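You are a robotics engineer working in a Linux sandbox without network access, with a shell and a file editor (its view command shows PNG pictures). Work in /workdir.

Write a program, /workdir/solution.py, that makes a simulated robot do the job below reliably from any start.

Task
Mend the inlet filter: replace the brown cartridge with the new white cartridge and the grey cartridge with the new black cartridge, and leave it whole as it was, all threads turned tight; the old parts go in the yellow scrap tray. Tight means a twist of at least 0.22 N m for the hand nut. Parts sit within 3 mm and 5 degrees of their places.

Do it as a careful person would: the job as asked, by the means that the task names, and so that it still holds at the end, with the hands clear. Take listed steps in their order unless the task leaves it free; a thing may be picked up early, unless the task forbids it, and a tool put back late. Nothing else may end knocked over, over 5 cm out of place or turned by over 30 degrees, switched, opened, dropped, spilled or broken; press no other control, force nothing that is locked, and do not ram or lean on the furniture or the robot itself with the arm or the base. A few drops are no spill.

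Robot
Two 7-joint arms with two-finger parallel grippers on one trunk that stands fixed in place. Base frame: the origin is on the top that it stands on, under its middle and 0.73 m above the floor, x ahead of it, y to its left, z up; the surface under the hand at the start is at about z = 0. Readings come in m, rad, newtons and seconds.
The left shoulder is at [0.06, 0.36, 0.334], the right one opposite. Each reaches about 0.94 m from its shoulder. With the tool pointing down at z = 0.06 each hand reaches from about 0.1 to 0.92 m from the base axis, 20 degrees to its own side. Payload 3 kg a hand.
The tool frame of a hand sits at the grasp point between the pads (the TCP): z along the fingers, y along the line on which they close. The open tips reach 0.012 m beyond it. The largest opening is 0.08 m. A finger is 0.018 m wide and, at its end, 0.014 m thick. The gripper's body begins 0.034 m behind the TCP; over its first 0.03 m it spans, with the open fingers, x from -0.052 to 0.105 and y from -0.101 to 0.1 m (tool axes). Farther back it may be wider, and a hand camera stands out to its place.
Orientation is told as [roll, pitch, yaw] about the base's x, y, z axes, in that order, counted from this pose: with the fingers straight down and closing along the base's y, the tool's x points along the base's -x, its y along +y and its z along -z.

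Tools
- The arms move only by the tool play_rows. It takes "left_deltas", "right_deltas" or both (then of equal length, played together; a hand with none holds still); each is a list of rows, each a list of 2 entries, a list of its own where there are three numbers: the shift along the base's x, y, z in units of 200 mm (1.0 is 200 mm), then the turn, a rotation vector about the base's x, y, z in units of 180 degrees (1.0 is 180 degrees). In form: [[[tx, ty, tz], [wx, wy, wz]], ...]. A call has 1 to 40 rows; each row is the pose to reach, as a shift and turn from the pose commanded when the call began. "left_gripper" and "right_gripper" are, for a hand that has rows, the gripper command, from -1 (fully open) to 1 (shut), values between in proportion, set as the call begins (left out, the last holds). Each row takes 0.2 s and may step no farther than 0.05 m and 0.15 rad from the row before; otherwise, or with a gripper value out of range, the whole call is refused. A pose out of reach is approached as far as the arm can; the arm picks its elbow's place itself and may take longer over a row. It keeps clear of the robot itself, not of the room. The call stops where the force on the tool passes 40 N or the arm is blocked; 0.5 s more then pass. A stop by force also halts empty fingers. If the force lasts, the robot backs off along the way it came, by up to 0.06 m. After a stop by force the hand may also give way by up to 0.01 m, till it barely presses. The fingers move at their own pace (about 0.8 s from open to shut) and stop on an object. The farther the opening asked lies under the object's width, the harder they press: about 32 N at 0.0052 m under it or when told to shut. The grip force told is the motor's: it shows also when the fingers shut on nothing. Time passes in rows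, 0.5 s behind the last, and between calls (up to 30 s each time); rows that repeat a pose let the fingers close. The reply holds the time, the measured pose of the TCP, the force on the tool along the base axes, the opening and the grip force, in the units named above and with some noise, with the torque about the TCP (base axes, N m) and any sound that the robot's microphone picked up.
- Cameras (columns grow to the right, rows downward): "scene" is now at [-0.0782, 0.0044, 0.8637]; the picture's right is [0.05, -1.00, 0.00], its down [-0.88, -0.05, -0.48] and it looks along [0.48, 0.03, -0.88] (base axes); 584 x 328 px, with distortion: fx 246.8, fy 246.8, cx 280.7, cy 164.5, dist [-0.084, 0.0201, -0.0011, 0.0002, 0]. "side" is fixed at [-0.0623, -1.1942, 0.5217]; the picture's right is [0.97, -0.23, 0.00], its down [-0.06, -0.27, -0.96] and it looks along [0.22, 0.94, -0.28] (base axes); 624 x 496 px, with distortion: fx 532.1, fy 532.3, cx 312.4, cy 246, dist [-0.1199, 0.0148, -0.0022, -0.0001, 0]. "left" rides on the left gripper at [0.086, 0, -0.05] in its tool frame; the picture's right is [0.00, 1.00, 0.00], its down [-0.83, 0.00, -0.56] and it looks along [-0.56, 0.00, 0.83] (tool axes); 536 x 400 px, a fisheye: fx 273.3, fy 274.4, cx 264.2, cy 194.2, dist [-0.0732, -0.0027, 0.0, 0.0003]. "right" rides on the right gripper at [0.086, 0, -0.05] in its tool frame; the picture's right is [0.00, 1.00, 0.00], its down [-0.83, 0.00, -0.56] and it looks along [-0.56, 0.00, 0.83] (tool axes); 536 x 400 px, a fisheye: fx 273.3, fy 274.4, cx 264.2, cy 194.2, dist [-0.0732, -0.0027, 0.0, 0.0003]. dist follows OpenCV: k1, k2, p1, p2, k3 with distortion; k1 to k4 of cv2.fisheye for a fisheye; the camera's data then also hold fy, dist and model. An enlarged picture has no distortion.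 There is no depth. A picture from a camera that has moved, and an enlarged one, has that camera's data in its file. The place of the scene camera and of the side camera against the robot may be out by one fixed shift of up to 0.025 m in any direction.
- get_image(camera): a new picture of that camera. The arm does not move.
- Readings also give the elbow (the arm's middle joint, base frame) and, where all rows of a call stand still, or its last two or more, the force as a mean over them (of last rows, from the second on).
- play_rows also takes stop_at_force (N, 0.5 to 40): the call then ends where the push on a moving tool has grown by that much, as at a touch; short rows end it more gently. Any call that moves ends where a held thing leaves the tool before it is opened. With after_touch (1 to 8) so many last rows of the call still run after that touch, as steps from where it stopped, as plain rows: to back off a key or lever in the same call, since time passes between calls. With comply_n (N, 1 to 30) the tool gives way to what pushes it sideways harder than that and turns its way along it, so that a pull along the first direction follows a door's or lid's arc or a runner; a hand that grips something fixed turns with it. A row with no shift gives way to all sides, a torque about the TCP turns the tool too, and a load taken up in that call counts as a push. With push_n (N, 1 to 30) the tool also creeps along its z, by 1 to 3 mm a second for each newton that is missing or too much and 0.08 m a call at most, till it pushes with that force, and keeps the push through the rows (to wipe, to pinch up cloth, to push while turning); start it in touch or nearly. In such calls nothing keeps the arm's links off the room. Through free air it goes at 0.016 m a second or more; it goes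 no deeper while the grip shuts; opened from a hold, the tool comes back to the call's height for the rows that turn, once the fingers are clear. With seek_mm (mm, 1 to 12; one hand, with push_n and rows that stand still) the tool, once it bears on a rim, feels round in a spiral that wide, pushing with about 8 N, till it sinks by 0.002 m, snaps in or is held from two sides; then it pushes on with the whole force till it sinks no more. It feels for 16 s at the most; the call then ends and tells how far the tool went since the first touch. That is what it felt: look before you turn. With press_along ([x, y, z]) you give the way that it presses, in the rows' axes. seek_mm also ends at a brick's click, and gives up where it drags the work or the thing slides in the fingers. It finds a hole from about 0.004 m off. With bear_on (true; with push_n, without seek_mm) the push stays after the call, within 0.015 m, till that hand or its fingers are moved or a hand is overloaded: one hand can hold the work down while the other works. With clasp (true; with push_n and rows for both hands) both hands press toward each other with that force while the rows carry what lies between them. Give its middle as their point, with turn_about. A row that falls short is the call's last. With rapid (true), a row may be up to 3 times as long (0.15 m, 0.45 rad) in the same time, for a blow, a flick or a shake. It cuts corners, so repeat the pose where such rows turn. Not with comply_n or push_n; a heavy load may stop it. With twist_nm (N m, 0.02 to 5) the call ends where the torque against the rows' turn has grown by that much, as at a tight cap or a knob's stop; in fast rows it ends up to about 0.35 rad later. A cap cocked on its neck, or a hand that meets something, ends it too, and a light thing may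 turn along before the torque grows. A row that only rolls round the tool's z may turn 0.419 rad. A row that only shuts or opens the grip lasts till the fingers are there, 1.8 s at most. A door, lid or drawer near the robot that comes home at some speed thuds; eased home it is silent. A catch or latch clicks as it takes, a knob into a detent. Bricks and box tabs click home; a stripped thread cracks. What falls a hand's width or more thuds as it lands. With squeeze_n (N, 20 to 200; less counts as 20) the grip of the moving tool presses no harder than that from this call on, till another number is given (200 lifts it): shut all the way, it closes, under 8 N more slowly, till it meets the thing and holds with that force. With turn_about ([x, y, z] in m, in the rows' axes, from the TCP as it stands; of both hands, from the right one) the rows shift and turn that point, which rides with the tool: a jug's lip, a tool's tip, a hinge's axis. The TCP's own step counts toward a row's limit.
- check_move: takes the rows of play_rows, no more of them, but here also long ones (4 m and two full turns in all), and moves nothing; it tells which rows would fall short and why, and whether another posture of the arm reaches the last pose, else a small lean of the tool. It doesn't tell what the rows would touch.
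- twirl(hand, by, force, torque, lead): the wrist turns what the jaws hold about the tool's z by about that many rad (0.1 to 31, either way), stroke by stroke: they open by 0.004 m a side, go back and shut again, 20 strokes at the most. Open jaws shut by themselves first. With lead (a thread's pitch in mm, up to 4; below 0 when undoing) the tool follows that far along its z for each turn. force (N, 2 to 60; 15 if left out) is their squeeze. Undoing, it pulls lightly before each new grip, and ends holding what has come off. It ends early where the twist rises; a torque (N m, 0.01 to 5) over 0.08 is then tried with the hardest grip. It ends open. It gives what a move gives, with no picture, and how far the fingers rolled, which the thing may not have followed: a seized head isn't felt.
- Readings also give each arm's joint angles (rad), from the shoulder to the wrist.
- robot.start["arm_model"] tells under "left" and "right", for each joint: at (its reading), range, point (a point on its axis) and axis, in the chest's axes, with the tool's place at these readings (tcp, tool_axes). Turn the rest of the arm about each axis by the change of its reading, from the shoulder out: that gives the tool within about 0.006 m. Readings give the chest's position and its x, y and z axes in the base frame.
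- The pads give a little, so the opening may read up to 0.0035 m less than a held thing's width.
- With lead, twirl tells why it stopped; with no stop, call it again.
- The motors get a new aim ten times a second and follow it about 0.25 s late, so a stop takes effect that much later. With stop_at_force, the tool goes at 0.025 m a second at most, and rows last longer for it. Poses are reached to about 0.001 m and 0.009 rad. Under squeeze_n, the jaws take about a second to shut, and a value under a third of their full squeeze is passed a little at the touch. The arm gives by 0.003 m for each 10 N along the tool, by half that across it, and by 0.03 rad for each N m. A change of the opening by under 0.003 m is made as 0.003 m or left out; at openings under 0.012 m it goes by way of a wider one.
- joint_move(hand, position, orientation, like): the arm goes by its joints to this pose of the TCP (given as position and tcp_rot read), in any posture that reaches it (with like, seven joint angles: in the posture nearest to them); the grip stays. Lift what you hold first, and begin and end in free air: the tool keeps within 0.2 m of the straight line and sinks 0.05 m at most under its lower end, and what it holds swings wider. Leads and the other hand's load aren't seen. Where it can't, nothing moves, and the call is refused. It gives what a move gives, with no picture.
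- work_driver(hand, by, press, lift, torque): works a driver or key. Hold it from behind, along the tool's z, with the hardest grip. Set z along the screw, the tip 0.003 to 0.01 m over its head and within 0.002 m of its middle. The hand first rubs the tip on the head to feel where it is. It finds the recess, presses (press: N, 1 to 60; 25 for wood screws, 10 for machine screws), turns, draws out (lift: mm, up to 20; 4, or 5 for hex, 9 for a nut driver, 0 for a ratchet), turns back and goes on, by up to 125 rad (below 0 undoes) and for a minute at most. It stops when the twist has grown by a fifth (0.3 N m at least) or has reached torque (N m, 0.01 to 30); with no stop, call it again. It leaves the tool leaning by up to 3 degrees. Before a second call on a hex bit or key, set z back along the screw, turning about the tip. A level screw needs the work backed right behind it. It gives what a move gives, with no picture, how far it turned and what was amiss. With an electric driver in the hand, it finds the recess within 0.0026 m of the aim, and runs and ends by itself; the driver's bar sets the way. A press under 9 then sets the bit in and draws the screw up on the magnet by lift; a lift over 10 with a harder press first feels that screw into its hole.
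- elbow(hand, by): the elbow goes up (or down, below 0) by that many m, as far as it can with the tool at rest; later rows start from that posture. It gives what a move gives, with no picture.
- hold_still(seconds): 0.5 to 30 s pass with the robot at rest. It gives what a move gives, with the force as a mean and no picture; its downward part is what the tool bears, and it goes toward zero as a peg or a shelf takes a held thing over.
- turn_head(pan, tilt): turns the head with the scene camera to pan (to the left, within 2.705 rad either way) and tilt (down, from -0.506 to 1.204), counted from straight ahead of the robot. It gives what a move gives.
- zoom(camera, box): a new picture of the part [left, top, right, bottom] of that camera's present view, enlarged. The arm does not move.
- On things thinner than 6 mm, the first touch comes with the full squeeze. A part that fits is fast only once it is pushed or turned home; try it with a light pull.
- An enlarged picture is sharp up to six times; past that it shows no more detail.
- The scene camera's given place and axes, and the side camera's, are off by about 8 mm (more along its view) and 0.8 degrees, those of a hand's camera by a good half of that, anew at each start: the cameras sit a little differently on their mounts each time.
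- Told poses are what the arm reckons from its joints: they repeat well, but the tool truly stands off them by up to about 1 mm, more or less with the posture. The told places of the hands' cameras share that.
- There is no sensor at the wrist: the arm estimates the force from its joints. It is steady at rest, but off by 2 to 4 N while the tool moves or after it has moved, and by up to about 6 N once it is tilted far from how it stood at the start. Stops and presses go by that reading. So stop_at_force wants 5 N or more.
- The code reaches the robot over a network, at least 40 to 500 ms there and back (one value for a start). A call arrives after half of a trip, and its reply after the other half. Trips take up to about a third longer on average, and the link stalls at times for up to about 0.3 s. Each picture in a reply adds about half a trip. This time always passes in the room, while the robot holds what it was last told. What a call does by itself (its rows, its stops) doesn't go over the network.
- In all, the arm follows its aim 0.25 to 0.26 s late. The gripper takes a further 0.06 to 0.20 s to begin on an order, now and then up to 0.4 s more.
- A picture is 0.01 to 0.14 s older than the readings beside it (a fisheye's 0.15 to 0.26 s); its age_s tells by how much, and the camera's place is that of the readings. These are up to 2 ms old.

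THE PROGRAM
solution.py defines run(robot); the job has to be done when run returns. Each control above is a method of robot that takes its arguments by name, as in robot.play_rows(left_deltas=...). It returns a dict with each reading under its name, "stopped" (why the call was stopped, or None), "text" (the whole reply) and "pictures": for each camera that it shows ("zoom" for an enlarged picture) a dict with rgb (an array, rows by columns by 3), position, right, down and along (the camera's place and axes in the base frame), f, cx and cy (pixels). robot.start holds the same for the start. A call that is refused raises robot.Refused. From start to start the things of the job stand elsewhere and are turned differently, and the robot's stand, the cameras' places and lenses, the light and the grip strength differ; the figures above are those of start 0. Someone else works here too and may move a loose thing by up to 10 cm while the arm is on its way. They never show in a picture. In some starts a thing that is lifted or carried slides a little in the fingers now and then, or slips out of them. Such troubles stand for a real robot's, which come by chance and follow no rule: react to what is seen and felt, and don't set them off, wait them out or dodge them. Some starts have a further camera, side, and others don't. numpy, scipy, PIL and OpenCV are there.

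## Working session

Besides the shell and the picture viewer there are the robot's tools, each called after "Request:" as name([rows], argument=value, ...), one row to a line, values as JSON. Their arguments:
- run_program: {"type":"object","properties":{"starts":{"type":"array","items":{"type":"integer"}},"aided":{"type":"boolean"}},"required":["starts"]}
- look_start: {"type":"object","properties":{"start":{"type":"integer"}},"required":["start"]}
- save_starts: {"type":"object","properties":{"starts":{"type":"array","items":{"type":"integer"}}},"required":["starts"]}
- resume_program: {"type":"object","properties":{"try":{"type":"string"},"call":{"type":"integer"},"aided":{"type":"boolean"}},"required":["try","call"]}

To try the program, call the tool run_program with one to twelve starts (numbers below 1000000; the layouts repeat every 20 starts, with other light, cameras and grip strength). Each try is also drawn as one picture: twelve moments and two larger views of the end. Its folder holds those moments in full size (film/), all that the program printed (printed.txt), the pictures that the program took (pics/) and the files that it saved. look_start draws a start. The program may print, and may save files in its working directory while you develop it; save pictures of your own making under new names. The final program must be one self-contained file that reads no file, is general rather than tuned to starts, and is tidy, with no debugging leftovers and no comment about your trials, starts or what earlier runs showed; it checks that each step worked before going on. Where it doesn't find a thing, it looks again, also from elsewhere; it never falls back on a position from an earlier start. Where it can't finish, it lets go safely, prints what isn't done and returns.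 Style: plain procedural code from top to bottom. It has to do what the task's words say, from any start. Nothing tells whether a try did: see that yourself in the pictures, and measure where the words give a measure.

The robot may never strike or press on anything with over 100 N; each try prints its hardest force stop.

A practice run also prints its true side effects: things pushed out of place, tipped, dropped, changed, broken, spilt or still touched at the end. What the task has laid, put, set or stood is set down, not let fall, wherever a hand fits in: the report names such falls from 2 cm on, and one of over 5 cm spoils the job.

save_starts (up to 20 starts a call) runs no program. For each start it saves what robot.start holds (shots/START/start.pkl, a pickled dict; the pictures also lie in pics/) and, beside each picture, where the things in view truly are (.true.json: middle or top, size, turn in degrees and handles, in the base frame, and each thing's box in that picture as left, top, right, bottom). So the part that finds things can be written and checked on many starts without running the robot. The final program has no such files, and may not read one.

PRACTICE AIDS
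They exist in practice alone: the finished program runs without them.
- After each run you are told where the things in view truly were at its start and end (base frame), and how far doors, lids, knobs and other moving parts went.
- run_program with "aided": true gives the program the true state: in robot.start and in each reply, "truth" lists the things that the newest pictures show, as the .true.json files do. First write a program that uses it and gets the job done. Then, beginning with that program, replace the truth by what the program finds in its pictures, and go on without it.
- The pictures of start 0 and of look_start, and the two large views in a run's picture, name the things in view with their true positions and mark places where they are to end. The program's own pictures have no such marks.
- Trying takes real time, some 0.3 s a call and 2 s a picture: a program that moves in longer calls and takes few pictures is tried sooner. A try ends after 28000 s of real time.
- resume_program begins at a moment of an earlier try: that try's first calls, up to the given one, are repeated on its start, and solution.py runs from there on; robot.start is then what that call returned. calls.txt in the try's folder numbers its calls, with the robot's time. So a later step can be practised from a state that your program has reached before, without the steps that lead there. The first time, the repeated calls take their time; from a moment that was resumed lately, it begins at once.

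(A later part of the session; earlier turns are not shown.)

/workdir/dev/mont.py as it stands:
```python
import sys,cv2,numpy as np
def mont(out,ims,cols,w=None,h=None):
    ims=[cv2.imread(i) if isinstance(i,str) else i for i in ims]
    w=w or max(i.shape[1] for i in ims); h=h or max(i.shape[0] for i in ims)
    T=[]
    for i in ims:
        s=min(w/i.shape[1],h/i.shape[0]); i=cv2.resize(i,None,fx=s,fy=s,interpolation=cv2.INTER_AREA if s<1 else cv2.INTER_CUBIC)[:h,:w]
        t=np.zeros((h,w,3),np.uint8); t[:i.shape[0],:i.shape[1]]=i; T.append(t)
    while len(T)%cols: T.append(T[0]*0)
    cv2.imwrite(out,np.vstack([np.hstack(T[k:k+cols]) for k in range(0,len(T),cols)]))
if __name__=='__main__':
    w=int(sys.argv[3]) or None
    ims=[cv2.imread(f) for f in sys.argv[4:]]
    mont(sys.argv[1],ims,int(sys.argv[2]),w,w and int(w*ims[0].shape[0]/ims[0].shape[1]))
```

Request:
run_program(starts=[1,2,3,5,6,9,13,16,17,18], aided=true)

```text
start 1: the program ran to its end; ended at 27 s after 24 calls; force stops 0; side effects: none; picture: runs/007_start1/film.png
truly, at the start (base frame, m): white cartridge middle [0.312, 0.15, 0.023], turned 66.0 degrees; black cartridge middle [0.437, 0.294, 0.023], turned -30.0 degrees; strainer disc middle [0.322, 0.025, 0.097], turned -90.0 degrees; orange cartridge middle [0.322, 0.025, 0.113], turned -90.0 degrees; clear sleeve middle [0.322, 0.025, 0.085], turned -90.0 degrees; filter lid middle [0.322, 0.025, 0.133], turned -90.0 degrees; hand nut middle [0.322, 0.025, 0.153], turned -90.0 degrees; brown cartridge middle [0.322, 0.025, 0.057], turned -90.0 degrees; grey cartridge middle [0.322, 0.025, 0.079], turned -90.0 degrees; scrap tray top [0.392, -0.195, 0.016], turned -90.0 degrees; filter leaflet middle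 [0.59, 0.027, 0.133], turned -91.0 degrees; small yellow t-shirt middle [0.407, 0.529, 0.028], its own corners (two of the hem, then the upper outer ends) [[0.344, 0.547, 0.002], [0.373, 0.46, 0.002], [0.403, 0.433, 0.001], [0.363, 0.611, 0.001]], the middle of its top edge [0.507, 0.508, 0.002], 20% lying open; filter head middle [0.322, 0.025, 0.084], turned -90.0 degrees; yellow scrap tray middle [0.392, -0.195, 0.023], turned -90.0 degrees
truly, at the end (base frame, m): white cartridge middle [0.312, 0.15, 0.023], turned 66.0 degrees; black cartridge middle [0.437, 0.294, 0.023], turned -30.0 degrees; strainer disc middle [0.322, 0.025, 0.097], turned -90.0 degrees; orange cartridge middle [0.322, 0.025, 0.113], turned -90.0 degrees; clear sleeve middle [0.322, 0.025, 0.085], turned -90.0 degrees; filter lid middle [0.322, 0.025, 0.133], turned -90.0 degrees; hand nut middle [0.322, 0.025, 0.153], turned -90.0 degrees; brown cartridge middle [0.322, 0.025, 0.057], turned -90.0 degrees; grey cartridge middle [0.322, 0.025, 0.079], turned -90.0 degrees; scrap tray top [0.392, -0.195, 0.016], turned -90.0 degrees; small yellow t-shirt middle [0.407, 0.529, 0.028], its own corners (two of the hem, then the upper outer ends) [[0.344, 0.547, 0.002], [0.373, 0.46, 0.002], [0.403, 0.433, 0.001], [0.363, 0.611, 0.001]], the middle of its top edge [0.507, 0.508, 0.002], 20% lying open; filter leaflet middle [0.59, 0.027, 0.133], turned -91.0 degrees; filter head middle [0.322, 0.025, 0.084], turned -90.0 degrees; grey work board middle [0.322, 0.025, 0.011], turned -90.0 degrees
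 [([-0.3, 0.1, 0.2], 0.25)]
{'stopped': None, 'text': 'left hand would fall short: row 2 (row 2: the arm is stretched; short by 0.423 m and 0.0 rad; no clear posture reaches the last pose from here)', 'left hand would fall short': 'row 2 (row 2: the arm is stretched; short by 0.423 m and 0.0 rad; no clear posture reaches the last pose from here)', 'pictures': {}}
{'stopped': None, 'text': 'every row is in reach', 'every row is in reach': '', 'pictures': {}}
c0 [([0.7, 0.2, -0.1], 0.53)]
c1 [([-0.3, 0.0, 0.4], 0.16)]
c2 [([-0.2, 0.1, -0.2], 0.32)]
c3 [([0.5, -0.4, 0.2], 0.31), ([-0.4, -0.3, -0.8], 0.51), ([0.6, 0.7, 0.3], 0.34), ([-0.7, -0.6, 0.2], 0.18)]
c4 [([0.0, 0.5, 0.0], 0.23)]
c5 [([0.6, -0.5, 0.4], 0.3)]
 [([-0.4, 0.4, -0.7], 0.15)]
 [([0.5, 0.1, 0.3], 0.2)]

start 2: the program ran to its end; ended at 33 s after 24 calls; force stops 0; side effects: none; picture: runs/007_start2/film.png
truly, at the start (base frame, m): white cartridge middle [0.41, 0.274, 0.023], turned 36.0 degrees; black cartridge middle [0.313, 0.285, 0.023], turned 103.0 degrees; strainer disc middle [0.272, -0.025, 0.097], turned -90.0 degrees; orange cartridge middle [0.272, -0.025, 0.113], turned -90.0 degrees; clear sleeve middle [0.272, -0.025, 0.085], turned -90.0 degrees; filter lid middle [0.272, -0.025, 0.133], turned -90.0 degrees; hand nut middle [0.272, -0.025, 0.153], turned -90.0 degrees; brown cartridge middle [0.272, -0.025, 0.057], turned -90.0 degrees; grey cartridge middle [0.272, -0.025, 0.079], turned -90.0 degrees; scrap tray top [0.342, -0.245, 0.016], turned -90.0 degrees; filter leaflet middle [0.544, -0.006, 0.133], turned -90.0 degrees; yellow scrap tray middle [0.342, -0.245, 0.023], turned -90.0 degrees; blue handkerchief middle [0.801, 0.353, 0.071], its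 own corners [[0.741, 0.231, 0.071], [0.918, 0.29, 0.071], [0.86, 0.469, 0.071], [0.683, 0.41, 0.071]], 100% lying open; small yellow t-shirt middle [0.357, 0.479, 0.028], its own corners (two of the hem, then the upper outer ends) [[0.294, 0.497, 0.002], [0.323, 0.41, 0.002], [0.353, 0.383, 0.001], [0.313, 0.561, 0.001]], the middle of its top edge [0.457, 0.458, 0.002], 20% lying open
truly, at the end (base frame, m): white cartridge middle [0.41, 0.274, 0.023], turned 36.0 degrees; black cartridge middle [0.313, 0.285, 0.023], turned 103.0 degrees; strainer disc middle [0.272, -0.025, 0.097], turned -90.0 degrees; orange cartridge middle [0.272, -0.025, 0.113], turned -90.0 degrees; clear sleeve middle [0.272, -0.025, 0.085], turned -90.0 degrees; filter lid middle [0.272, -0.025, 0.133], turned -90.0 degrees; hand nut middle [0.272, -0.025, 0.153], turned -90.0 degrees; brown cartridge middle [0.272, -0.025, 0.057], turned -90.0 degrees; grey cartridge middle [0.272, -0.025, 0.079], turned -90.0 degrees; scrap tray top [0.342, -0.245, 0.016], turned -90.0 degrees; small yellow t-shirt middle [0.357, 0.479, 0.028], its own corners (two of the hem, then the upper outer ends) [[0.294, 0.497, 0.002], [0.323, 0.41, 0.002], [0.353, 0.383, 0.001], [0.313, 0.561, 0.001]], the middle of its top edge [0.457, 0.458, 0.002], 20% lying open; filter head middle [0.272, -0.025, 0.084], turned -90.0 degrees; grey work board middle [0.272, -0.025, 0.011], turned -90.0 degrees; filter leaflet middle [0.544, -0.006, 0.133], turned -90.0 degrees
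 [([0.0, 0.4, 0.1], 0.14)]
{'stopped': None, 'text': 'left hand would fall short: row 2 (row 2: the arm is stretched; short by 0.424 m and 0.0 rad; no clear posture reaches the last pose from here)', 'left hand would fall short': 'row 2 (row 2: the arm is stretched; short by 0.424 m and 0.0 rad; no clear posture reaches the last pose from here)', 'pictures': {}}
{'stopped': None, 'text': 'every row is in reach', 'every row is in reach': '', 'pictures': {}}
c0 [([0.2, -0.7, -0.2], 0.17)]
c1 [([-0.6, 0.4, 0.0], 0.2)]
c2 [([0.3, -0.0, 0.7], 0.34)]
c3 [([-0.2, -0.2, -0.6], 0.3), ([0.0, -0.2, 0.2], 0.41), ([0.0, 0.3, 0.2], 0.35), ([-0.1, 0.3, 0.1], 0.43)]
c4 [([0.2, 0.1, -0.1], 0.44)]
c5 [([1.0, 0.2, 0.0], 0.38)]
 [([-0.4, 0.1, -0.3], 0.12)]
 [([-0.6, -0.5, 0.0], 0.29)]

start 3: the program ran to its end; ended at 32 s after 24 calls; force stops 0; side effects: none; picture: runs/007_start3/film.png
truly, at the start (base frame, m): white cartridge middle [0.347, 0.226, 0.023], turned 160.0 degrees; black cartridge middle [0.386, 0.034, 0.023], turned 67.0 degrees; strainer disc middle [0.272, -0.025, 0.097], turned -90.0 degrees; orange cartridge middle [0.272, -0.025, 0.113], turned -90.0 degrees; clear sleeve middle [0.272, -0.025, 0.085], turned -90.0 degrees; filter lid middle [0.272, -0.025, 0.133], turned -90.0 degrees; hand nut middle [0.272, -0.025, 0.153], turned -90.0 degrees; brown cartridge middle [0.272, -0.025, 0.057], turned -90.0 degrees; grey cartridge middle [0.272, -0.025, 0.079], turned -90.0 degrees; scrap tray top [0.342, -0.245, 0.016], turned -90.0 degrees; filter leaflet middle [0.544, -0.06, 0.133], turned -90.0 degrees; pink handkerchief middle [0.853, 0.102, 0.071], its own corners [[0.737, 0.031, 0.071], [0.918, -0.014, 0.071], [0.964, 0.169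, 0.071], [0.782, 0.213, 0.071]], 100% lying open; blue handkerchief middle [0.801, 0.353, 0.071], its own corners [[0.741, 0.231, 0.071], [0.918, 0.29, 0.071], [0.86, 0.469, 0.071], [0.683, 0.41, 0.071]], 100% lying open
truly, at the end (base frame, m): white cartridge middle [0.347, 0.226, 0.023], turned 160.0 degrees; black cartridge middle [0.386, 0.034, 0.023], turned 67.0 degrees; strainer disc middle [0.272, -0.025, 0.097], turned -90.0 degrees; orange cartridge middle [0.272, -0.025, 0.113], turned -90.0 degrees; clear sleeve middle [0.272, -0.025, 0.085], turned -90.0 degrees; filter lid middle [0.272, -0.025, 0.133], turned -90.0 degrees; hand nut middle [0.272, -0.025, 0.153], turned -90.0 degrees; brown cartridge middle [0.272, -0.025, 0.057], turned -90.0 degrees; grey cartridge middle [0.272, -0.025, 0.079], turned -90.0 degrees; scrap tray top [0.342, -0.245, 0.016], turned -90.0 degrees; filter leaflet middle [0.544, -0.06, 0.133], turned -90.0 degrees; filter head middle [0.272, -0.025, 0.084], turned -90.0 degrees; grey work board middle [0.272, -0.025, 0.011], turned -90.0 degrees; yellow scrap tray middle [0.342, -0.245, 0.023], turned -90.0 degrees
 [([-0.9, 0.8, 0.5], 0.02)]
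{'stopped': None, 'text': 'left hand would fall short: row 2 (row 2: the arm is stretched; short by 0.422 m and 0.0 rad; no clear posture reaches the last pose from here)', 'left hand would fall short': 'row 2 (row 2: the arm is stretched; short by 0.422 m and 0.0 rad; no clear posture reaches the last pose from here)', 'pictures': {}}
{'stopped': None, 'text': 'every row is in reach', 'every row is in reach': '', 'pictures': {}}
c0 [([0.1, -0.5, -0.2], 0.16)]
c1 [([0.6, 0.2, -0.3], 0.07)]
c2 [([0.5, -0.3, 0.3], 0.43)]
c3 [([-0.2, 0.6, -0.1], 0.13), ([-0.1, -0.3, -0.3], 0.22), ([-0.1, -0.3, -0.3], 0.22), ([-0.3, 0.4, 0.8], 0.53)]
c4 [([-0.1, 0.2, 0.4], 0.07)]
c5 [([0.7, -0.6, -0.9], 0.16)]
 [([-0.2, 0.3, 0.3], 0.15)]
 [([-0.6, 0.0, 0.3], 0.11)]

start 5: the program ran to its end; ended at 35 s after 24 calls; force stops 0; side effects: none; picture: runs/007_start5/film.png
truly, at the start (base frame, m): white cartridge middle [0.383, 0.255, 0.023], turned 147.0 degrees; black cartridge middle [0.275, 0.081, 0.023], turned -130.0 degrees; strainer disc middle [0.272, -0.025, 0.097], turned -90.0 degrees; orange cartridge middle [0.272, -0.025, 0.113], turned -90.0 degrees; clear sleeve middle [0.272, -0.025, 0.085], turned -90.0 degrees; filter lid middle [0.272, -0.025, 0.133], turned -90.0 degrees; hand nut middle [0.272, -0.025, 0.153], turned -90.0 degrees; brown cartridge middle [0.272, -0.025, 0.057], turned -90.0 degrees; grey cartridge middle [0.272, -0.025, 0.079], turned -90.0 degrees; scrap tray top [0.342, -0.245, 0.016], turned -90.0 degrees; filter leaflet middle [0.538, -0.072, 0.133], turned -87.0 degrees; blue handkerchief middle [0.801, 0.353, 0.071], its own corners [[0.741, 0.231, 0.071], [0.918, 0.29, 0.071], [0.86, 0.469, 0.071], [0.683,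 0.41, 0.071]], 100% lying open; yellow scrap tray middle [0.342, -0.245, 0.023], turned -90.0 degrees; pink handkerchief middle [0.853, 0.102, 0.071], its own corners [[0.737, 0.031, 0.071], [0.918, -0.014, 0.071], [0.964, 0.169, 0.071], [0.782, 0.213, 0.071]], 100% lying open; small yellow t-shirt middle [0.357, 0.479, 0.028], its own corners (two of the hem, then the upper outer ends) [[0.294, 0.497, 0.002], [0.323, 0.41, 0.002], [0.353, 0.383, 0.001], [0.313, 0.561, 0.001]], the middle of its top edge [0.457, 0.458, 0.002], 20% lying open
truly, at the end (base frame, m): white cartridge middle [0.383, 0.255, 0.023], turned 147.0 degrees; black cartridge middle [0.275, 0.081, 0.023], turned -130.0 degrees; strainer disc middle [0.272, -0.025, 0.097], turned -90.0 degrees; orange cartridge middle [0.272, -0.025, 0.113], turned -90.0 degrees; clear sleeve middle [0.272, -0.025, 0.085], turned -90.0 degrees; filter lid middle [0.272, -0.025, 0.133], turned -90.0 degrees; hand nut middle [0.272, -0.025, 0.153], turned -90.0 degrees; brown cartridge middle [0.272, -0.025, 0.057], turned -90.0 degrees; grey cartridge middle [0.272, -0.025, 0.079], turned -90.0 degrees; scrap tray top [0.342, -0.245, 0.016], turned -90.0 degrees; filter head middle [0.272, -0.025, 0.084], turned -90.0 degrees; grey work board middle [0.272, -0.025, 0.011], turned -90.0 degrees; filter leaflet middle [0.538, -0.072, 0.133], turned -87.0 degrees; yellow scrap tray middle [0.342, -0.245, 0.023], turned -90.0 degrees
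 [([-0.6, 0.2, 0.3], 0.24)]
{'stopped': None, 'text': 'left hand would fall short: row 2 (row 2: the arm is stretched; short by 0.423 m and 0.0 rad; no clear posture reaches the last pose from here)', 'left hand would fall short': 'row 2 (row 2: the arm is stretched; short by 0.423 m and 0.0 rad; no clear posture reaches the last pose from here)', 'pictures': {}}
{'stopped': None, 'text': 'every row is in reach', 'every row is in reach': '', 'pictures': {}}
c0 [([0.4, -0.5, -0.3], 0.09)]
c1 [([-0.4, 0.2, -0.3], 0.13)]
c2 [([0.8, -0.1, 0.3], 0.38)]
c3 [([0.0, -0.0, -0.2], 0.35), ([-0.4, -0.4, 0.6], 0.5), ([-0.3, 0.8, -0.4], 0.37), ([-0.1, -0.2, -0.3], 0.32)]
c4 [([0.8, 0.4, 0.5], 0.42)]
c5 [([0.0, -0.1, 0.1], 0.3)]
 [([-0.6, 0.0, -0.5], 0.24)]
 [([0.3, -0.4, 0.2], 0.16)]

start 6: the program ran to its end; ended at 26 s after 24 calls; force stops 0; side effects: none; picture: runs/007_start6/film.png
truly, at the start (base frame, m): white cartridge middle [0.406, 0.07, 0.023], turned 160.0 degrees; black cartridge middle [0.341, 0.295, 0.023], turned -135.0 degrees; strainer disc middle [0.322, 0.025, 0.097], turned -90.0 degrees; orange cartridge middle [0.322, 0.025, 0.113], turned -90.0 degrees; clear sleeve middle [0.322, 0.025, 0.085], turned -90.0 degrees; filter lid middle [0.322, 0.025, 0.133], turned -90.0 degrees; hand nut middle [0.322, 0.025, 0.153], turned -90.0 degrees; brown cartridge middle [0.322, 0.025, 0.057], turned -90.0 degrees; grey cartridge middle [0.322, 0.025, 0.079], turned -90.0 degrees; scrap tray top [0.392, -0.195, 0.016], turned -90.0 degrees; filter leaflet middle [0.597, 0.023, 0.133], turned -90.0 degrees; yellow scrap tray middle [0.392, -0.195, 0.023], turned -90.0 degrees; blue handkerchief middle [0.851, 0.403, 0.071], its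 own corners [[0.791, 0.281, 0.071], [0.968, 0.34, 0.071], [0.91, 0.519, 0.071], [0.733, 0.46, 0.071]], 100% lying open
truly, at the end (base frame, m): white cartridge middle [0.406, 0.07, 0.023], turned 160.0 degrees; black cartridge middle [0.341, 0.295, 0.023], turned -135.0 degrees; strainer disc middle [0.322, 0.025, 0.097], turned -90.0 degrees; orange cartridge middle [0.322, 0.025, 0.113], turned -90.0 degrees; clear sleeve middle [0.322, 0.025, 0.085], turned -90.0 degrees; filter lid middle [0.322, 0.025, 0.133], turned -90.0 degrees; hand nut middle [0.322, 0.025, 0.153], turned -90.0 degrees; brown cartridge middle [0.322, 0.025, 0.057], turned -90.0 degrees; grey cartridge middle [0.322, 0.025, 0.079], turned -90.0 degrees; scrap tray top [0.392, -0.195, 0.016], turned -90.0 degrees; small yellow t-shirt middle [0.407, 0.529, 0.028], its own corners (two of the hem, then the upper outer ends) [[0.344, 0.547, 0.002], [0.373, 0.46, 0.002], [0.403, 0.433, 0.001], [0.363, 0.611, 0.001]], the middle of its top edge [0.507, 0.508, 0.002], 20% lying open; filter head middle [0.322, 0.025, 0.084], turned -90.0 degrees; grey work board middle [0.322, 0.025, 0.011], turned -90.0 degrees; filter leaflet middle [0.597, 0.023, 0.133], turned -90.0 degrees
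 [([-0.5, 0.6, 0.1], 0.12)]
{'stopped': None, 'text': 'left hand would fall short: row 2 (row 2: the arm is stretched; short by 0.422 m and 0.0 rad; no clear posture reaches the last pose from here)', 'left hand would fall short': 'row 2 (row 2: the arm is stretched; short by 0.422 m and 0.0 rad; no clear posture reaches the last pose from here)', 'pictures': {}}
{'stopped': None, 'text': 'every row is in reach', 'every row is in reach': '', 'pictures': {}}
c0 [([0.4, -0.5, -0.3], 0.43)]
c1 [([-0.1, 0.3, 0.3], 0.3)]
c2 [([-0.4, -0.0, -0.4], 0.49)]
c3 [([-0.2, -0.4, 0.1], 0.49), ([0.8, -0.0, 0.1], 0.26), ([-0.2, -0.3, 0.0], 0.26), ([-0.3, 0.6, -0.2], 0.21)]
c4 [([0.3, 0.3, 0.0], 0.32)]
c5 [([0.1, -0.6, 0.0], 0.33)]
 [([-0.2, 0.7, 0.2], 0.3)]
 [([-0.2, -0.3, -0.6], 0.29)]

start 9: the program ran to its end; ended at 30 s after 24 calls; force stops 0; side effects: none; picture: runs/007_start9/film.png
truly, at the start (base frame, m): white cartridge middle [0.347, 0.289, 0.023], turned 57.0 degrees; black cartridge middle [0.368, -0.004, 0.023], turned -91.0 degrees; strainer disc middle [0.272, -0.025, 0.097], turned -90.0 degrees; orange cartridge middle [0.272, -0.025, 0.113], turned -90.0 degrees; clear sleeve middle [0.272, -0.025, 0.085], turned -90.0 degrees; filter lid middle [0.272, -0.025, 0.133], turned -90.0 degrees; hand nut middle [0.272, -0.025, 0.153], turned -90.0 degrees; brown cartridge middle [0.272, -0.025, 0.057], turned -90.0 degrees; grey cartridge middle [0.272, -0.025, 0.079], turned -90.0 degrees; scrap tray top [0.342, -0.245, 0.016], turned -90.0 degrees; filter leaflet middle [0.542, -0.025, 0.133], turned -90.0 degrees; yellow scrap tray middle [0.342, -0.245, 0.023], turned -90.0 degrees; small yellow t-shirt middle [0.357, 0.479, 0.028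], its own corners (two of the hem, then the upper outer ends) [[0.294, 0.497, 0.002], [0.323, 0.41, 0.002], [0.353, 0.383, 0.001], [0.313, 0.561, 0.001]], the middle of its top edge [0.457, 0.458, 0.002], 20% lying open; blue handkerchief middle [0.801, 0.353, 0.071], its own corners [[0.741, 0.231, 0.071], [0.918, 0.29, 0.071], [0.86, 0.469, 0.071], [0.683, 0.41, 0.071]], 100% lying open
truly, at the end (base frame, m): white cartridge middle [0.347, 0.289, 0.023], turned 57.0 degrees; black cartridge middle [0.368, -0.004, 0.023], turned -91.0 degrees; strainer disc middle [0.272, -0.025, 0.097], turned -90.0 degrees; orange cartridge middle [0.272, -0.025, 0.113], turned -90.0 degrees; clear sleeve middle [0.272, -0.025, 0.085], turned -90.0 degrees; filter lid middle [0.272, -0.025, 0.133], turned -90.0 degrees; hand nut middle [0.272, -0.025, 0.153], turned -90.0 degrees; brown cartridge middle [0.272, -0.025, 0.057], turned -90.0 degrees; grey cartridge middle [0.272, -0.025, 0.079], turned -90.0 degrees; scrap tray top [0.342, -0.245, 0.016], turned -90.0 degrees; filter head middle [0.272, -0.025, 0.084], turned -90.0 degrees; filter leaflet middle [0.542, -0.025, 0.133], turned -90.0 degrees; grey work board middle [0.272, -0.025, 0.011], turned -90.0 degrees; yellow scrap tray middle [0.342, -0.245, 0.023], turned -90.0 degrees
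 [([-0.5, -0.6, 0.3], 0.3)]
{'stopped': None, 'text': 'left hand would fall short: row 2 (row 2: the arm is stretched; short by 0.423 m and 0.0 rad; no clear posture reaches the last pose from here)', 'left hand would fall short': 'row 2 (row 2: the arm is stretched; short by 0.423 m and 0.0 rad; no clear posture reaches the last pose from here)', 'pictures': {}}
{'stopped': None, 'text': 'every row is in reach', 'every row is in reach': '', 'pictures': {}}
c0 [([0.2, 0.8, 0.1], 0.28)]
c1 [([0.2, -0.5, -0.3], 0.22)]
c2 [([-0.3, 0.2, 0.3], 0.15)]
c3 [([0.1, -0.0, -0.1], 0.38), ([0.1, -0.0, -0.1], 0.37), ([0.0, -0.0, -0.3], 0.2), ([0.1, 0.1, 0.8], 0.2)]
c4 [([-0.2, 0.4, -0.6], 0.21)]
c5 [([-0.3, -0.1, -0.2], 0.4)]
 [([0.2, -0.4, 0.6], 0.52)]
 [([-0.2, 0.4, -1.1], 0.42)]

start 13: the program ran to its end; ended at 26 s after 24 calls; force stops 0; side effects: none; picture: runs/007_start13/film.png
truly, at the start (base frame, m): white cartridge middle [0.429, 0.212, 0.023], turned -100.0 degrees; black cartridge middle [0.347, 0.265, 0.023], turned -158.0 degrees; strainer disc middle [0.322, 0.025, 0.097], turned -90.0 degrees; orange cartridge middle [0.322, 0.025, 0.113], turned -90.0 degrees; clear sleeve middle [0.322, 0.025, 0.085], turned -90.0 degrees; filter lid middle [0.322, 0.025, 0.133], turned -90.0 degrees; hand nut middle [0.322, 0.025, 0.153], turned -90.0 degrees; brown cartridge middle [0.322, 0.025, 0.057], turned -90.0 degrees; grey cartridge middle [0.322, 0.025, 0.079], turned -90.0 degrees; scrap tray top [0.392, -0.195, 0.016], turned -90.0 degrees; filter leaflet middle [0.588, 0.017, 0.133], turned -90.0 degrees; yellow scrap tray middle [0.392, -0.195, 0.023], turned -90.0 degrees; filter head middle [0.322, 0.025, 0.084], turned -90.0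 degrees; small yellow t-shirt middle [0.407, 0.529, 0.028], its own corners (two of the hem, then the upper outer ends) [[0.344, 0.547, 0.002], [0.373, 0.46, 0.002], [0.403, 0.433, 0.001], [0.363, 0.611, 0.001]], the middle of its top edge [0.507, 0.508, 0.002], 20% lying open; grey work board middle [0.322, 0.025, 0.011], turned -90.0 degrees
truly, at the end (base frame, m): white cartridge middle [0.429, 0.212, 0.023], turned -100.0 degrees; black cartridge middle [0.347, 0.265, 0.023], turned -158.0 degrees; strainer disc middle [0.322, 0.025, 0.097], turned -90.0 degrees; orange cartridge middle [0.322, 0.025, 0.113], turned -90.0 degrees; clear sleeve middle [0.322, 0.025, 0.085], turned -90.0 degrees; filter lid middle [0.322, 0.025, 0.133], turned -90.0 degrees; hand nut middle [0.322, 0.025, 0.153], turned -90.0 degrees; brown cartridge middle [0.322, 0.025, 0.057], turned -90.0 degrees; grey cartridge middle [0.322, 0.025, 0.079], turned -90.0 degrees; scrap tray top [0.392, -0.195, 0.016], turned -90.0 degrees; filter head middle [0.322, 0.025, 0.084], turned -90.0 degrees; grey work board middle [0.322, 0.025, 0.011], turned -90.0 degrees; small yellow t-shirt middle [0.407, 0.529, 0.028], its own corners (two of the hem, then the upper outer ends) [[0.344, 0.547, 0.002], [0.373, 0.46, 0.002], [0.403, 0.433, 0.001], [0.363, 0.611, 0.001]], the middle of its top edge [0.507, 0.508, 0.002], 20% lying open; filter leaflet middle [0.588, 0.017, 0.133], turned -90.0 degrees
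 [([-0.3, -0.2, 0.1], 0.2)]
{'stopped': None, 'text': 'left hand would fall short: row 2 (row 2: the arm is stretched; short by 0.422 m and 0.0 rad; no clear posture reaches the last pose from here)', 'left hand would fall short': 'row 2 (row 2: the arm is stretched; short by 0.422 m and 0.0 rad; no clear posture reaches the last pose from here)', 'pictures': {}}
{'stopped': None, 'text': 'every row is in reach', 'every row is in reach': '', 'pictures': {}}
c0 [([0.5, 0.1, 0.4], 0.22)]
c1 [([-0.3, 0.9, -0.3], 0.24)]
c2 [([0.4, -1.2, -0.4], 0.29)]
c3 [([-0.6, 0.5, 0.2], 0.31), ([0.5, -0.0, 0.3], 0.38), ([-0.3, -0.2, -0.7], 0.35), ([0.6, -0.1, 0.4], 0.27)]
c4 [([-0.9, 0.2, -0.3], 0.52)]
c5 [([0.4, -0.2, 0.2], 0.22)]
 [([-0.1, 0.9, 0.2], 0.37)]
 [([0.0, -0.5, -0.1], 0.38)]

start 16: the program ran to its end; ended at 36 s after 24 calls; force stops 0; side effects: none; picture: runs/007_start16/film.png
truly, at the start (base frame, m): white cartridge middle [0.387, 0.245, 0.023], turned 6.0 degrees; black cartridge middle [0.459, 0.208, 0.023], turned -131.0 degrees; strainer disc middle [0.322, -0.075, 0.097], turned -90.0 degrees; orange cartridge middle [0.322, -0.075, 0.113], turned -90.0 degrees; clear sleeve middle [0.322, -0.075, 0.085], turned -90.0 degrees; filter lid middle [0.322, -0.075, 0.133], turned -90.0 degrees; hand nut middle [0.322, -0.075, 0.153], turned -90.0 degrees; brown cartridge middle [0.322, -0.075, 0.057], turned -90.0 degrees; grey cartridge middle [0.322, -0.075, 0.079], turned -90.0 degrees; scrap tray top [0.392, -0.295, 0.016], turned -90.0 degrees; filter leaflet middle [0.595, -0.055, 0.133], turned -91.0 degrees; yellow scrap tray middle [0.392, -0.295, 0.023], turned -90.0 degrees; filter head middle [0.322, -0.075, 0.084],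 turned -90.0 degrees; blue handkerchief middle [0.851, 0.303, 0.071], its own corners [[0.791, 0.181, 0.071], [0.968, 0.24, 0.071], [0.91, 0.419, 0.071], [0.733, 0.36, 0.071]], 100% lying open; pink handkerchief middle [0.903, 0.052, 0.071], its own corners [[0.787, -0.019, 0.071], [0.968, -0.064, 0.071], [1.014, 0.119, 0.071], [0.832, 0.163, 0.071]], 100% lying open
truly, at the end (base frame, m): white cartridge middle [0.387, 0.245, 0.023], turned 6.0 degrees; black cartridge middle [0.459, 0.208, 0.023], turned -131.0 degrees; strainer disc middle [0.322, -0.075, 0.097], turned -90.0 degrees; orange cartridge middle [0.322, -0.075, 0.113], turned -90.0 degrees; clear sleeve middle [0.322, -0.075, 0.085], turned -90.0 degrees; filter lid middle [0.322, -0.075, 0.133], turned -90.0 degrees; hand nut middle [0.322, -0.075, 0.153], turned -90.0 degrees; brown cartridge middle [0.322, -0.075, 0.057], turned -90.0 degrees; grey cartridge middle [0.322, -0.075, 0.079], turned -90.0 degrees; scrap tray top [0.392, -0.295, 0.016], turned -90.0 degrees; small yellow t-shirt middle [0.407, 0.429, 0.028], its own corners (two of the hem, then the upper outer ends) [[0.344, 0.447, 0.002], [0.373, 0.36, 0.002], [0.403, 0.333, 0.001], [0.363, 0.511, 0.001]], the middle of its top edge [0.507, 0.408, 0.002], 20% lying open; filter leaflet middle [0.595, -0.055, 0.133], turned -91.0 degrees; filter head middle [0.322, -0.075, 0.084], turned -90.0 degrees; grey work board middle [0.322, -0.075, 0.011], turned -90.0 degrees; blue handkerchief middle [0.851, 0.303, 0.071], its own corners [[0.791, 0.181, 0.071], [0.968, 0.24, 0.071], [0.91, 0.419, 0.071], [0.733, 0.36, 0.071]], 100% lying open
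 [([-0.3, -0.4, 0.7], 0.02)]
{'stopped': None, 'text': 'left hand would fall short: row 2 (row 2: the arm is stretched; short by 0.422 m and 0.0 rad; no clear posture reaches the last pose from here)', 'left hand would fall short': 'row 2 (row 2: the arm is stretched; short by 0.422 m and 0.0 rad; no clear posture reaches the last pose from here)', 'pictures': {}}
{'stopped': None, 'text': 'every row is in reach', 'every row is in reach': '', 'pictures': {}}
c0 [([-0.1, -0.2, -0.4], 0.18)]
c1 [([0.1, 0.9, -0.3], 0.17)]
c2 [([-0.0, -0.7, 0.6], 0.24)]
c3 [([0.1, 0.4, -0.6], 0.22), ([0.5, -0.1, 0.0], 0.3), ([-1.0, -0.1, 0.1], 0.23), ([0.3, 0.1, 0.1], 0.23)]
c4 [([-0.3, 0.0, -0.4], 0.42)]
c5 [([0.2, 0.3, 0.1], 0.24)]
 [([-0.2, 0.0, -0.1], 0.25)]
 [([0.5, -0.1, -0.1], 0.16)]

start 17: the program ran to its end; ended at 27 s after 24 calls; force stops 0; side effects: none; picture: runs/007_start17/film.png
truly, at the start (base frame, m): white cartridge middle [0.289, 0.064, 0.023], turned -142.0 degrees; black cartridge middle [0.396, 0.048, 0.023], turned -66.0 degrees; strainer disc middle [0.322, -0.075, 0.097], turned -90.0 degrees; orange cartridge middle [0.322, -0.075, 0.113], turned -90.0 degrees; clear sleeve middle [0.322, -0.075, 0.085], turned -90.0 degrees; filter lid middle [0.322, -0.075, 0.133], turned -90.0 degrees; hand nut middle [0.322, -0.075, 0.153], turned -90.0 degrees; brown cartridge middle [0.322, -0.075, 0.057], turned -90.0 degrees; grey cartridge middle [0.322, -0.075, 0.079], turned -90.0 degrees; scrap tray top [0.392, -0.295, 0.016], turned -90.0 degrees; filter leaflet middle [0.588, -0.06, 0.133], turned -92.0 degrees; yellow scrap tray middle [0.392, -0.295, 0.023], turned -90.0 degrees; filter head middle [0.322, -0.075, 0.084],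 turned -90.0 degrees; grey work board middle [0.322, -0.075, 0.011], turned -90.0 degrees; pink handkerchief middle [0.903, 0.052, 0.071], its own corners [[0.787, -0.019, 0.071], [0.968, -0.064, 0.071], [1.014, 0.119, 0.071], [0.832, 0.163, 0.071]], 100% lying open
truly, at the end (base frame, m): white cartridge middle [0.289, 0.064, 0.023], turned -142.0 degrees; black cartridge middle [0.396, 0.048, 0.023], turned -66.0 degrees; strainer disc middle [0.322, -0.075, 0.097], turned -90.0 degrees; orange cartridge middle [0.322, -0.075, 0.113], turned -90.0 degrees; clear sleeve middle [0.322, -0.075, 0.085], turned -90.0 degrees; filter lid middle [0.322, -0.075, 0.133], turned -90.0 degrees; hand nut middle [0.322, -0.075, 0.153], turned -90.0 degrees; brown cartridge middle [0.322, -0.075, 0.057], turned -90.0 degrees; grey cartridge middle [0.322, -0.075, 0.079], turned -90.0 degrees; scrap tray top [0.392, -0.295, 0.016], turned -90.0 degrees; filter head middle [0.322, -0.075, 0.084], turned -90.0 degrees; filter leaflet middle [0.588, -0.06, 0.133], turned -92.0 degrees; grey work board middle [0.322, -0.075, 0.011], turned -90.0 degrees; yellow scrap tray middle [0.392, -0.295, 0.023], turned -90.0 degrees
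 [([-0.6, 0.0, 0.3], 0.25)]
{'stopped': None, 'text': 'left hand would fall short: row 2 (row 2: the arm is stretched; short by 0.423 m and 0.0 rad; no clear posture reaches the last pose from here)', 'left hand would fall short': 'row 2 (row 2: the arm is stretched; short by 0.423 m and 0.0 rad; no clear posture reaches the last pose from here)', 'pictures': {}}
{'stopped': None, 'text': 'every row is in reach', 'every row is in reach': '', 'pictures': {}}
c0 [([-0.0, 0.1, -0.3], 0.42)]
c1 [([0.7, 0.0, 0.0], 0.23)]
c2 [([0.2, 0.3, -0.1], 0.43)]
c3 [([-0.1, -0.4, -0.1], 0.37), ([-0.2, -0.3, -0.2], 0.47), ([0.3, -0.0, 0.5], 0.45), ([-0.6, 0.2, 0.4], 0.25)]
c4 [([0.2, 0.3, -0.5], 0.26)]
c5 [([-0.4, -0.5, 1.0], 0.16)]
 [([0.2, -0.1, -0.9], 0.07)]
 [([0.6, 0.9, 0.2], 0.01)]

start 18: the program ran to its end; ended at 35 s after 24 calls; force stops 0; side effects: none; picture: runs/007_start18/film.png
truly, at the start (base frame, m): white cartridge middle [0.253, 0.197, 0.023], turned 53.0 degrees; black cartridge middle [0.279, 0.088, 0.023], turned 2.0 degrees; strainer disc middle [0.272, -0.025, 0.097], turned -90.0 degrees; orange cartridge middle [0.272, -0.025, 0.113], turned -90.0 degrees; clear sleeve middle [0.272, -0.025, 0.085], turned -90.0 degrees; filter lid middle [0.272, -0.025, 0.133], turned -90.0 degrees; hand nut middle [0.272, -0.025, 0.153], turned -90.0 degrees; brown cartridge middle [0.272, -0.025, 0.057], turned -90.0 degrees; grey cartridge middle [0.272, -0.025, 0.079], turned -90.0 degrees; scrap tray top [0.342, -0.245, 0.016], turned -90.0 degrees; blue handkerchief middle [0.801, 0.353, 0.071], its own corners [[0.741, 0.231, 0.071], [0.918, 0.29, 0.071], [0.86, 0.469, 0.071], [0.683, 0.41, 0.071]], 100% lying open; pink handkerchief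 middle [0.853, 0.102, 0.071], its own corners [[0.737, 0.031, 0.071], [0.918, -0.014, 0.071], [0.964, 0.169, 0.071], [0.782, 0.213, 0.071]], 100% lying open; filter leaflet middle [0.529, -0.032, 0.133], turned -89.0 degrees; yellow scrap tray middle [0.342, -0.245, 0.023], turned -90.0 degrees
truly, at the end (base frame, m): white cartridge middle [0.253, 0.197, 0.023], turned 53.0 degrees; black cartridge middle [0.279, 0.088, 0.023], turned 2.0 degrees; strainer disc middle [0.272, -0.025, 0.097], turned -90.0 degrees; orange cartridge middle [0.272, -0.025, 0.113], turned -90.0 degrees; clear sleeve middle [0.272, -0.025, 0.085], turned -90.0 degrees; filter lid middle [0.272, -0.025, 0.133], turned -90.0 degrees; hand nut middle [0.272, -0.025, 0.153], turned -90.0 degrees; brown cartridge middle [0.272, -0.025, 0.057], turned -90.0 degrees; grey cartridge middle [0.272, -0.025, 0.079], turned -90.0 degrees; scrap tray top [0.342, -0.245, 0.016], turned -90.0 degrees; filter head middle [0.272, -0.025, 0.084], turned -90.0 degrees; grey work board middle [0.272, -0.025, 0.011], turned -90.0 degrees; filter leaflet middle [0.529, -0.032, 0.133], turned -89.0 degrees; yellow scrap tray middle [0.342, -0.245, 0.023], turned -90.0 degrees
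 [([-0.2, 0.1, 0.5], 0.24)]
{'stopped': None, 'text': 'left hand would fall short: row 2 (row 2: the arm is stretched; short by 0.423 m and 0.0 rad; no clear posture reaches the last pose from here)', 'left hand would fall short': 'row 2 (row 2: the arm is stretched; short by 0.423 m and 0.0 rad; no clear posture reaches the last pose from here)', 'pictures': {}}
{'stopped': None, 'text': 'every row is in reach', 'every row is in reach': '', 'pictures': {}}
c0 [([-0.2, 0.5, -0.1], 0.31)]
c1 [([0.1, -0.7, -0.5], 0.45)]
c2 [([0.7, 0.2, -0.2], 0.28)]
c3 [([-0.3, -0.1, 0.5], 0.36), ([-0.3, 0.5, 0.4], 0.4), ([0.1, -0.4, -0.3], 0.18), ([0.1, -0.4, -0.3], 0.18)]
c4 [([0.2, 0.6, 0.0], 0.1)]
c5 [([-0.1, -0.1, 0.2], 0.24)]
 [([-0.1, -0.1, -0.3], 0.13)]
 [([-0.5, 0.1, -0.5], 0.11)]
```

```bash
cd /workdir; python3 dev/mont.py v/a.png 3 0 runs/007_start{1,2,3,5,6,9,13,16,18}/s0.png; python3 dev/mont.py v/b.png 3 0 runs/007_start9/{c0,c1,c3,c5,white,black}.png
```

```text
(no output)
```

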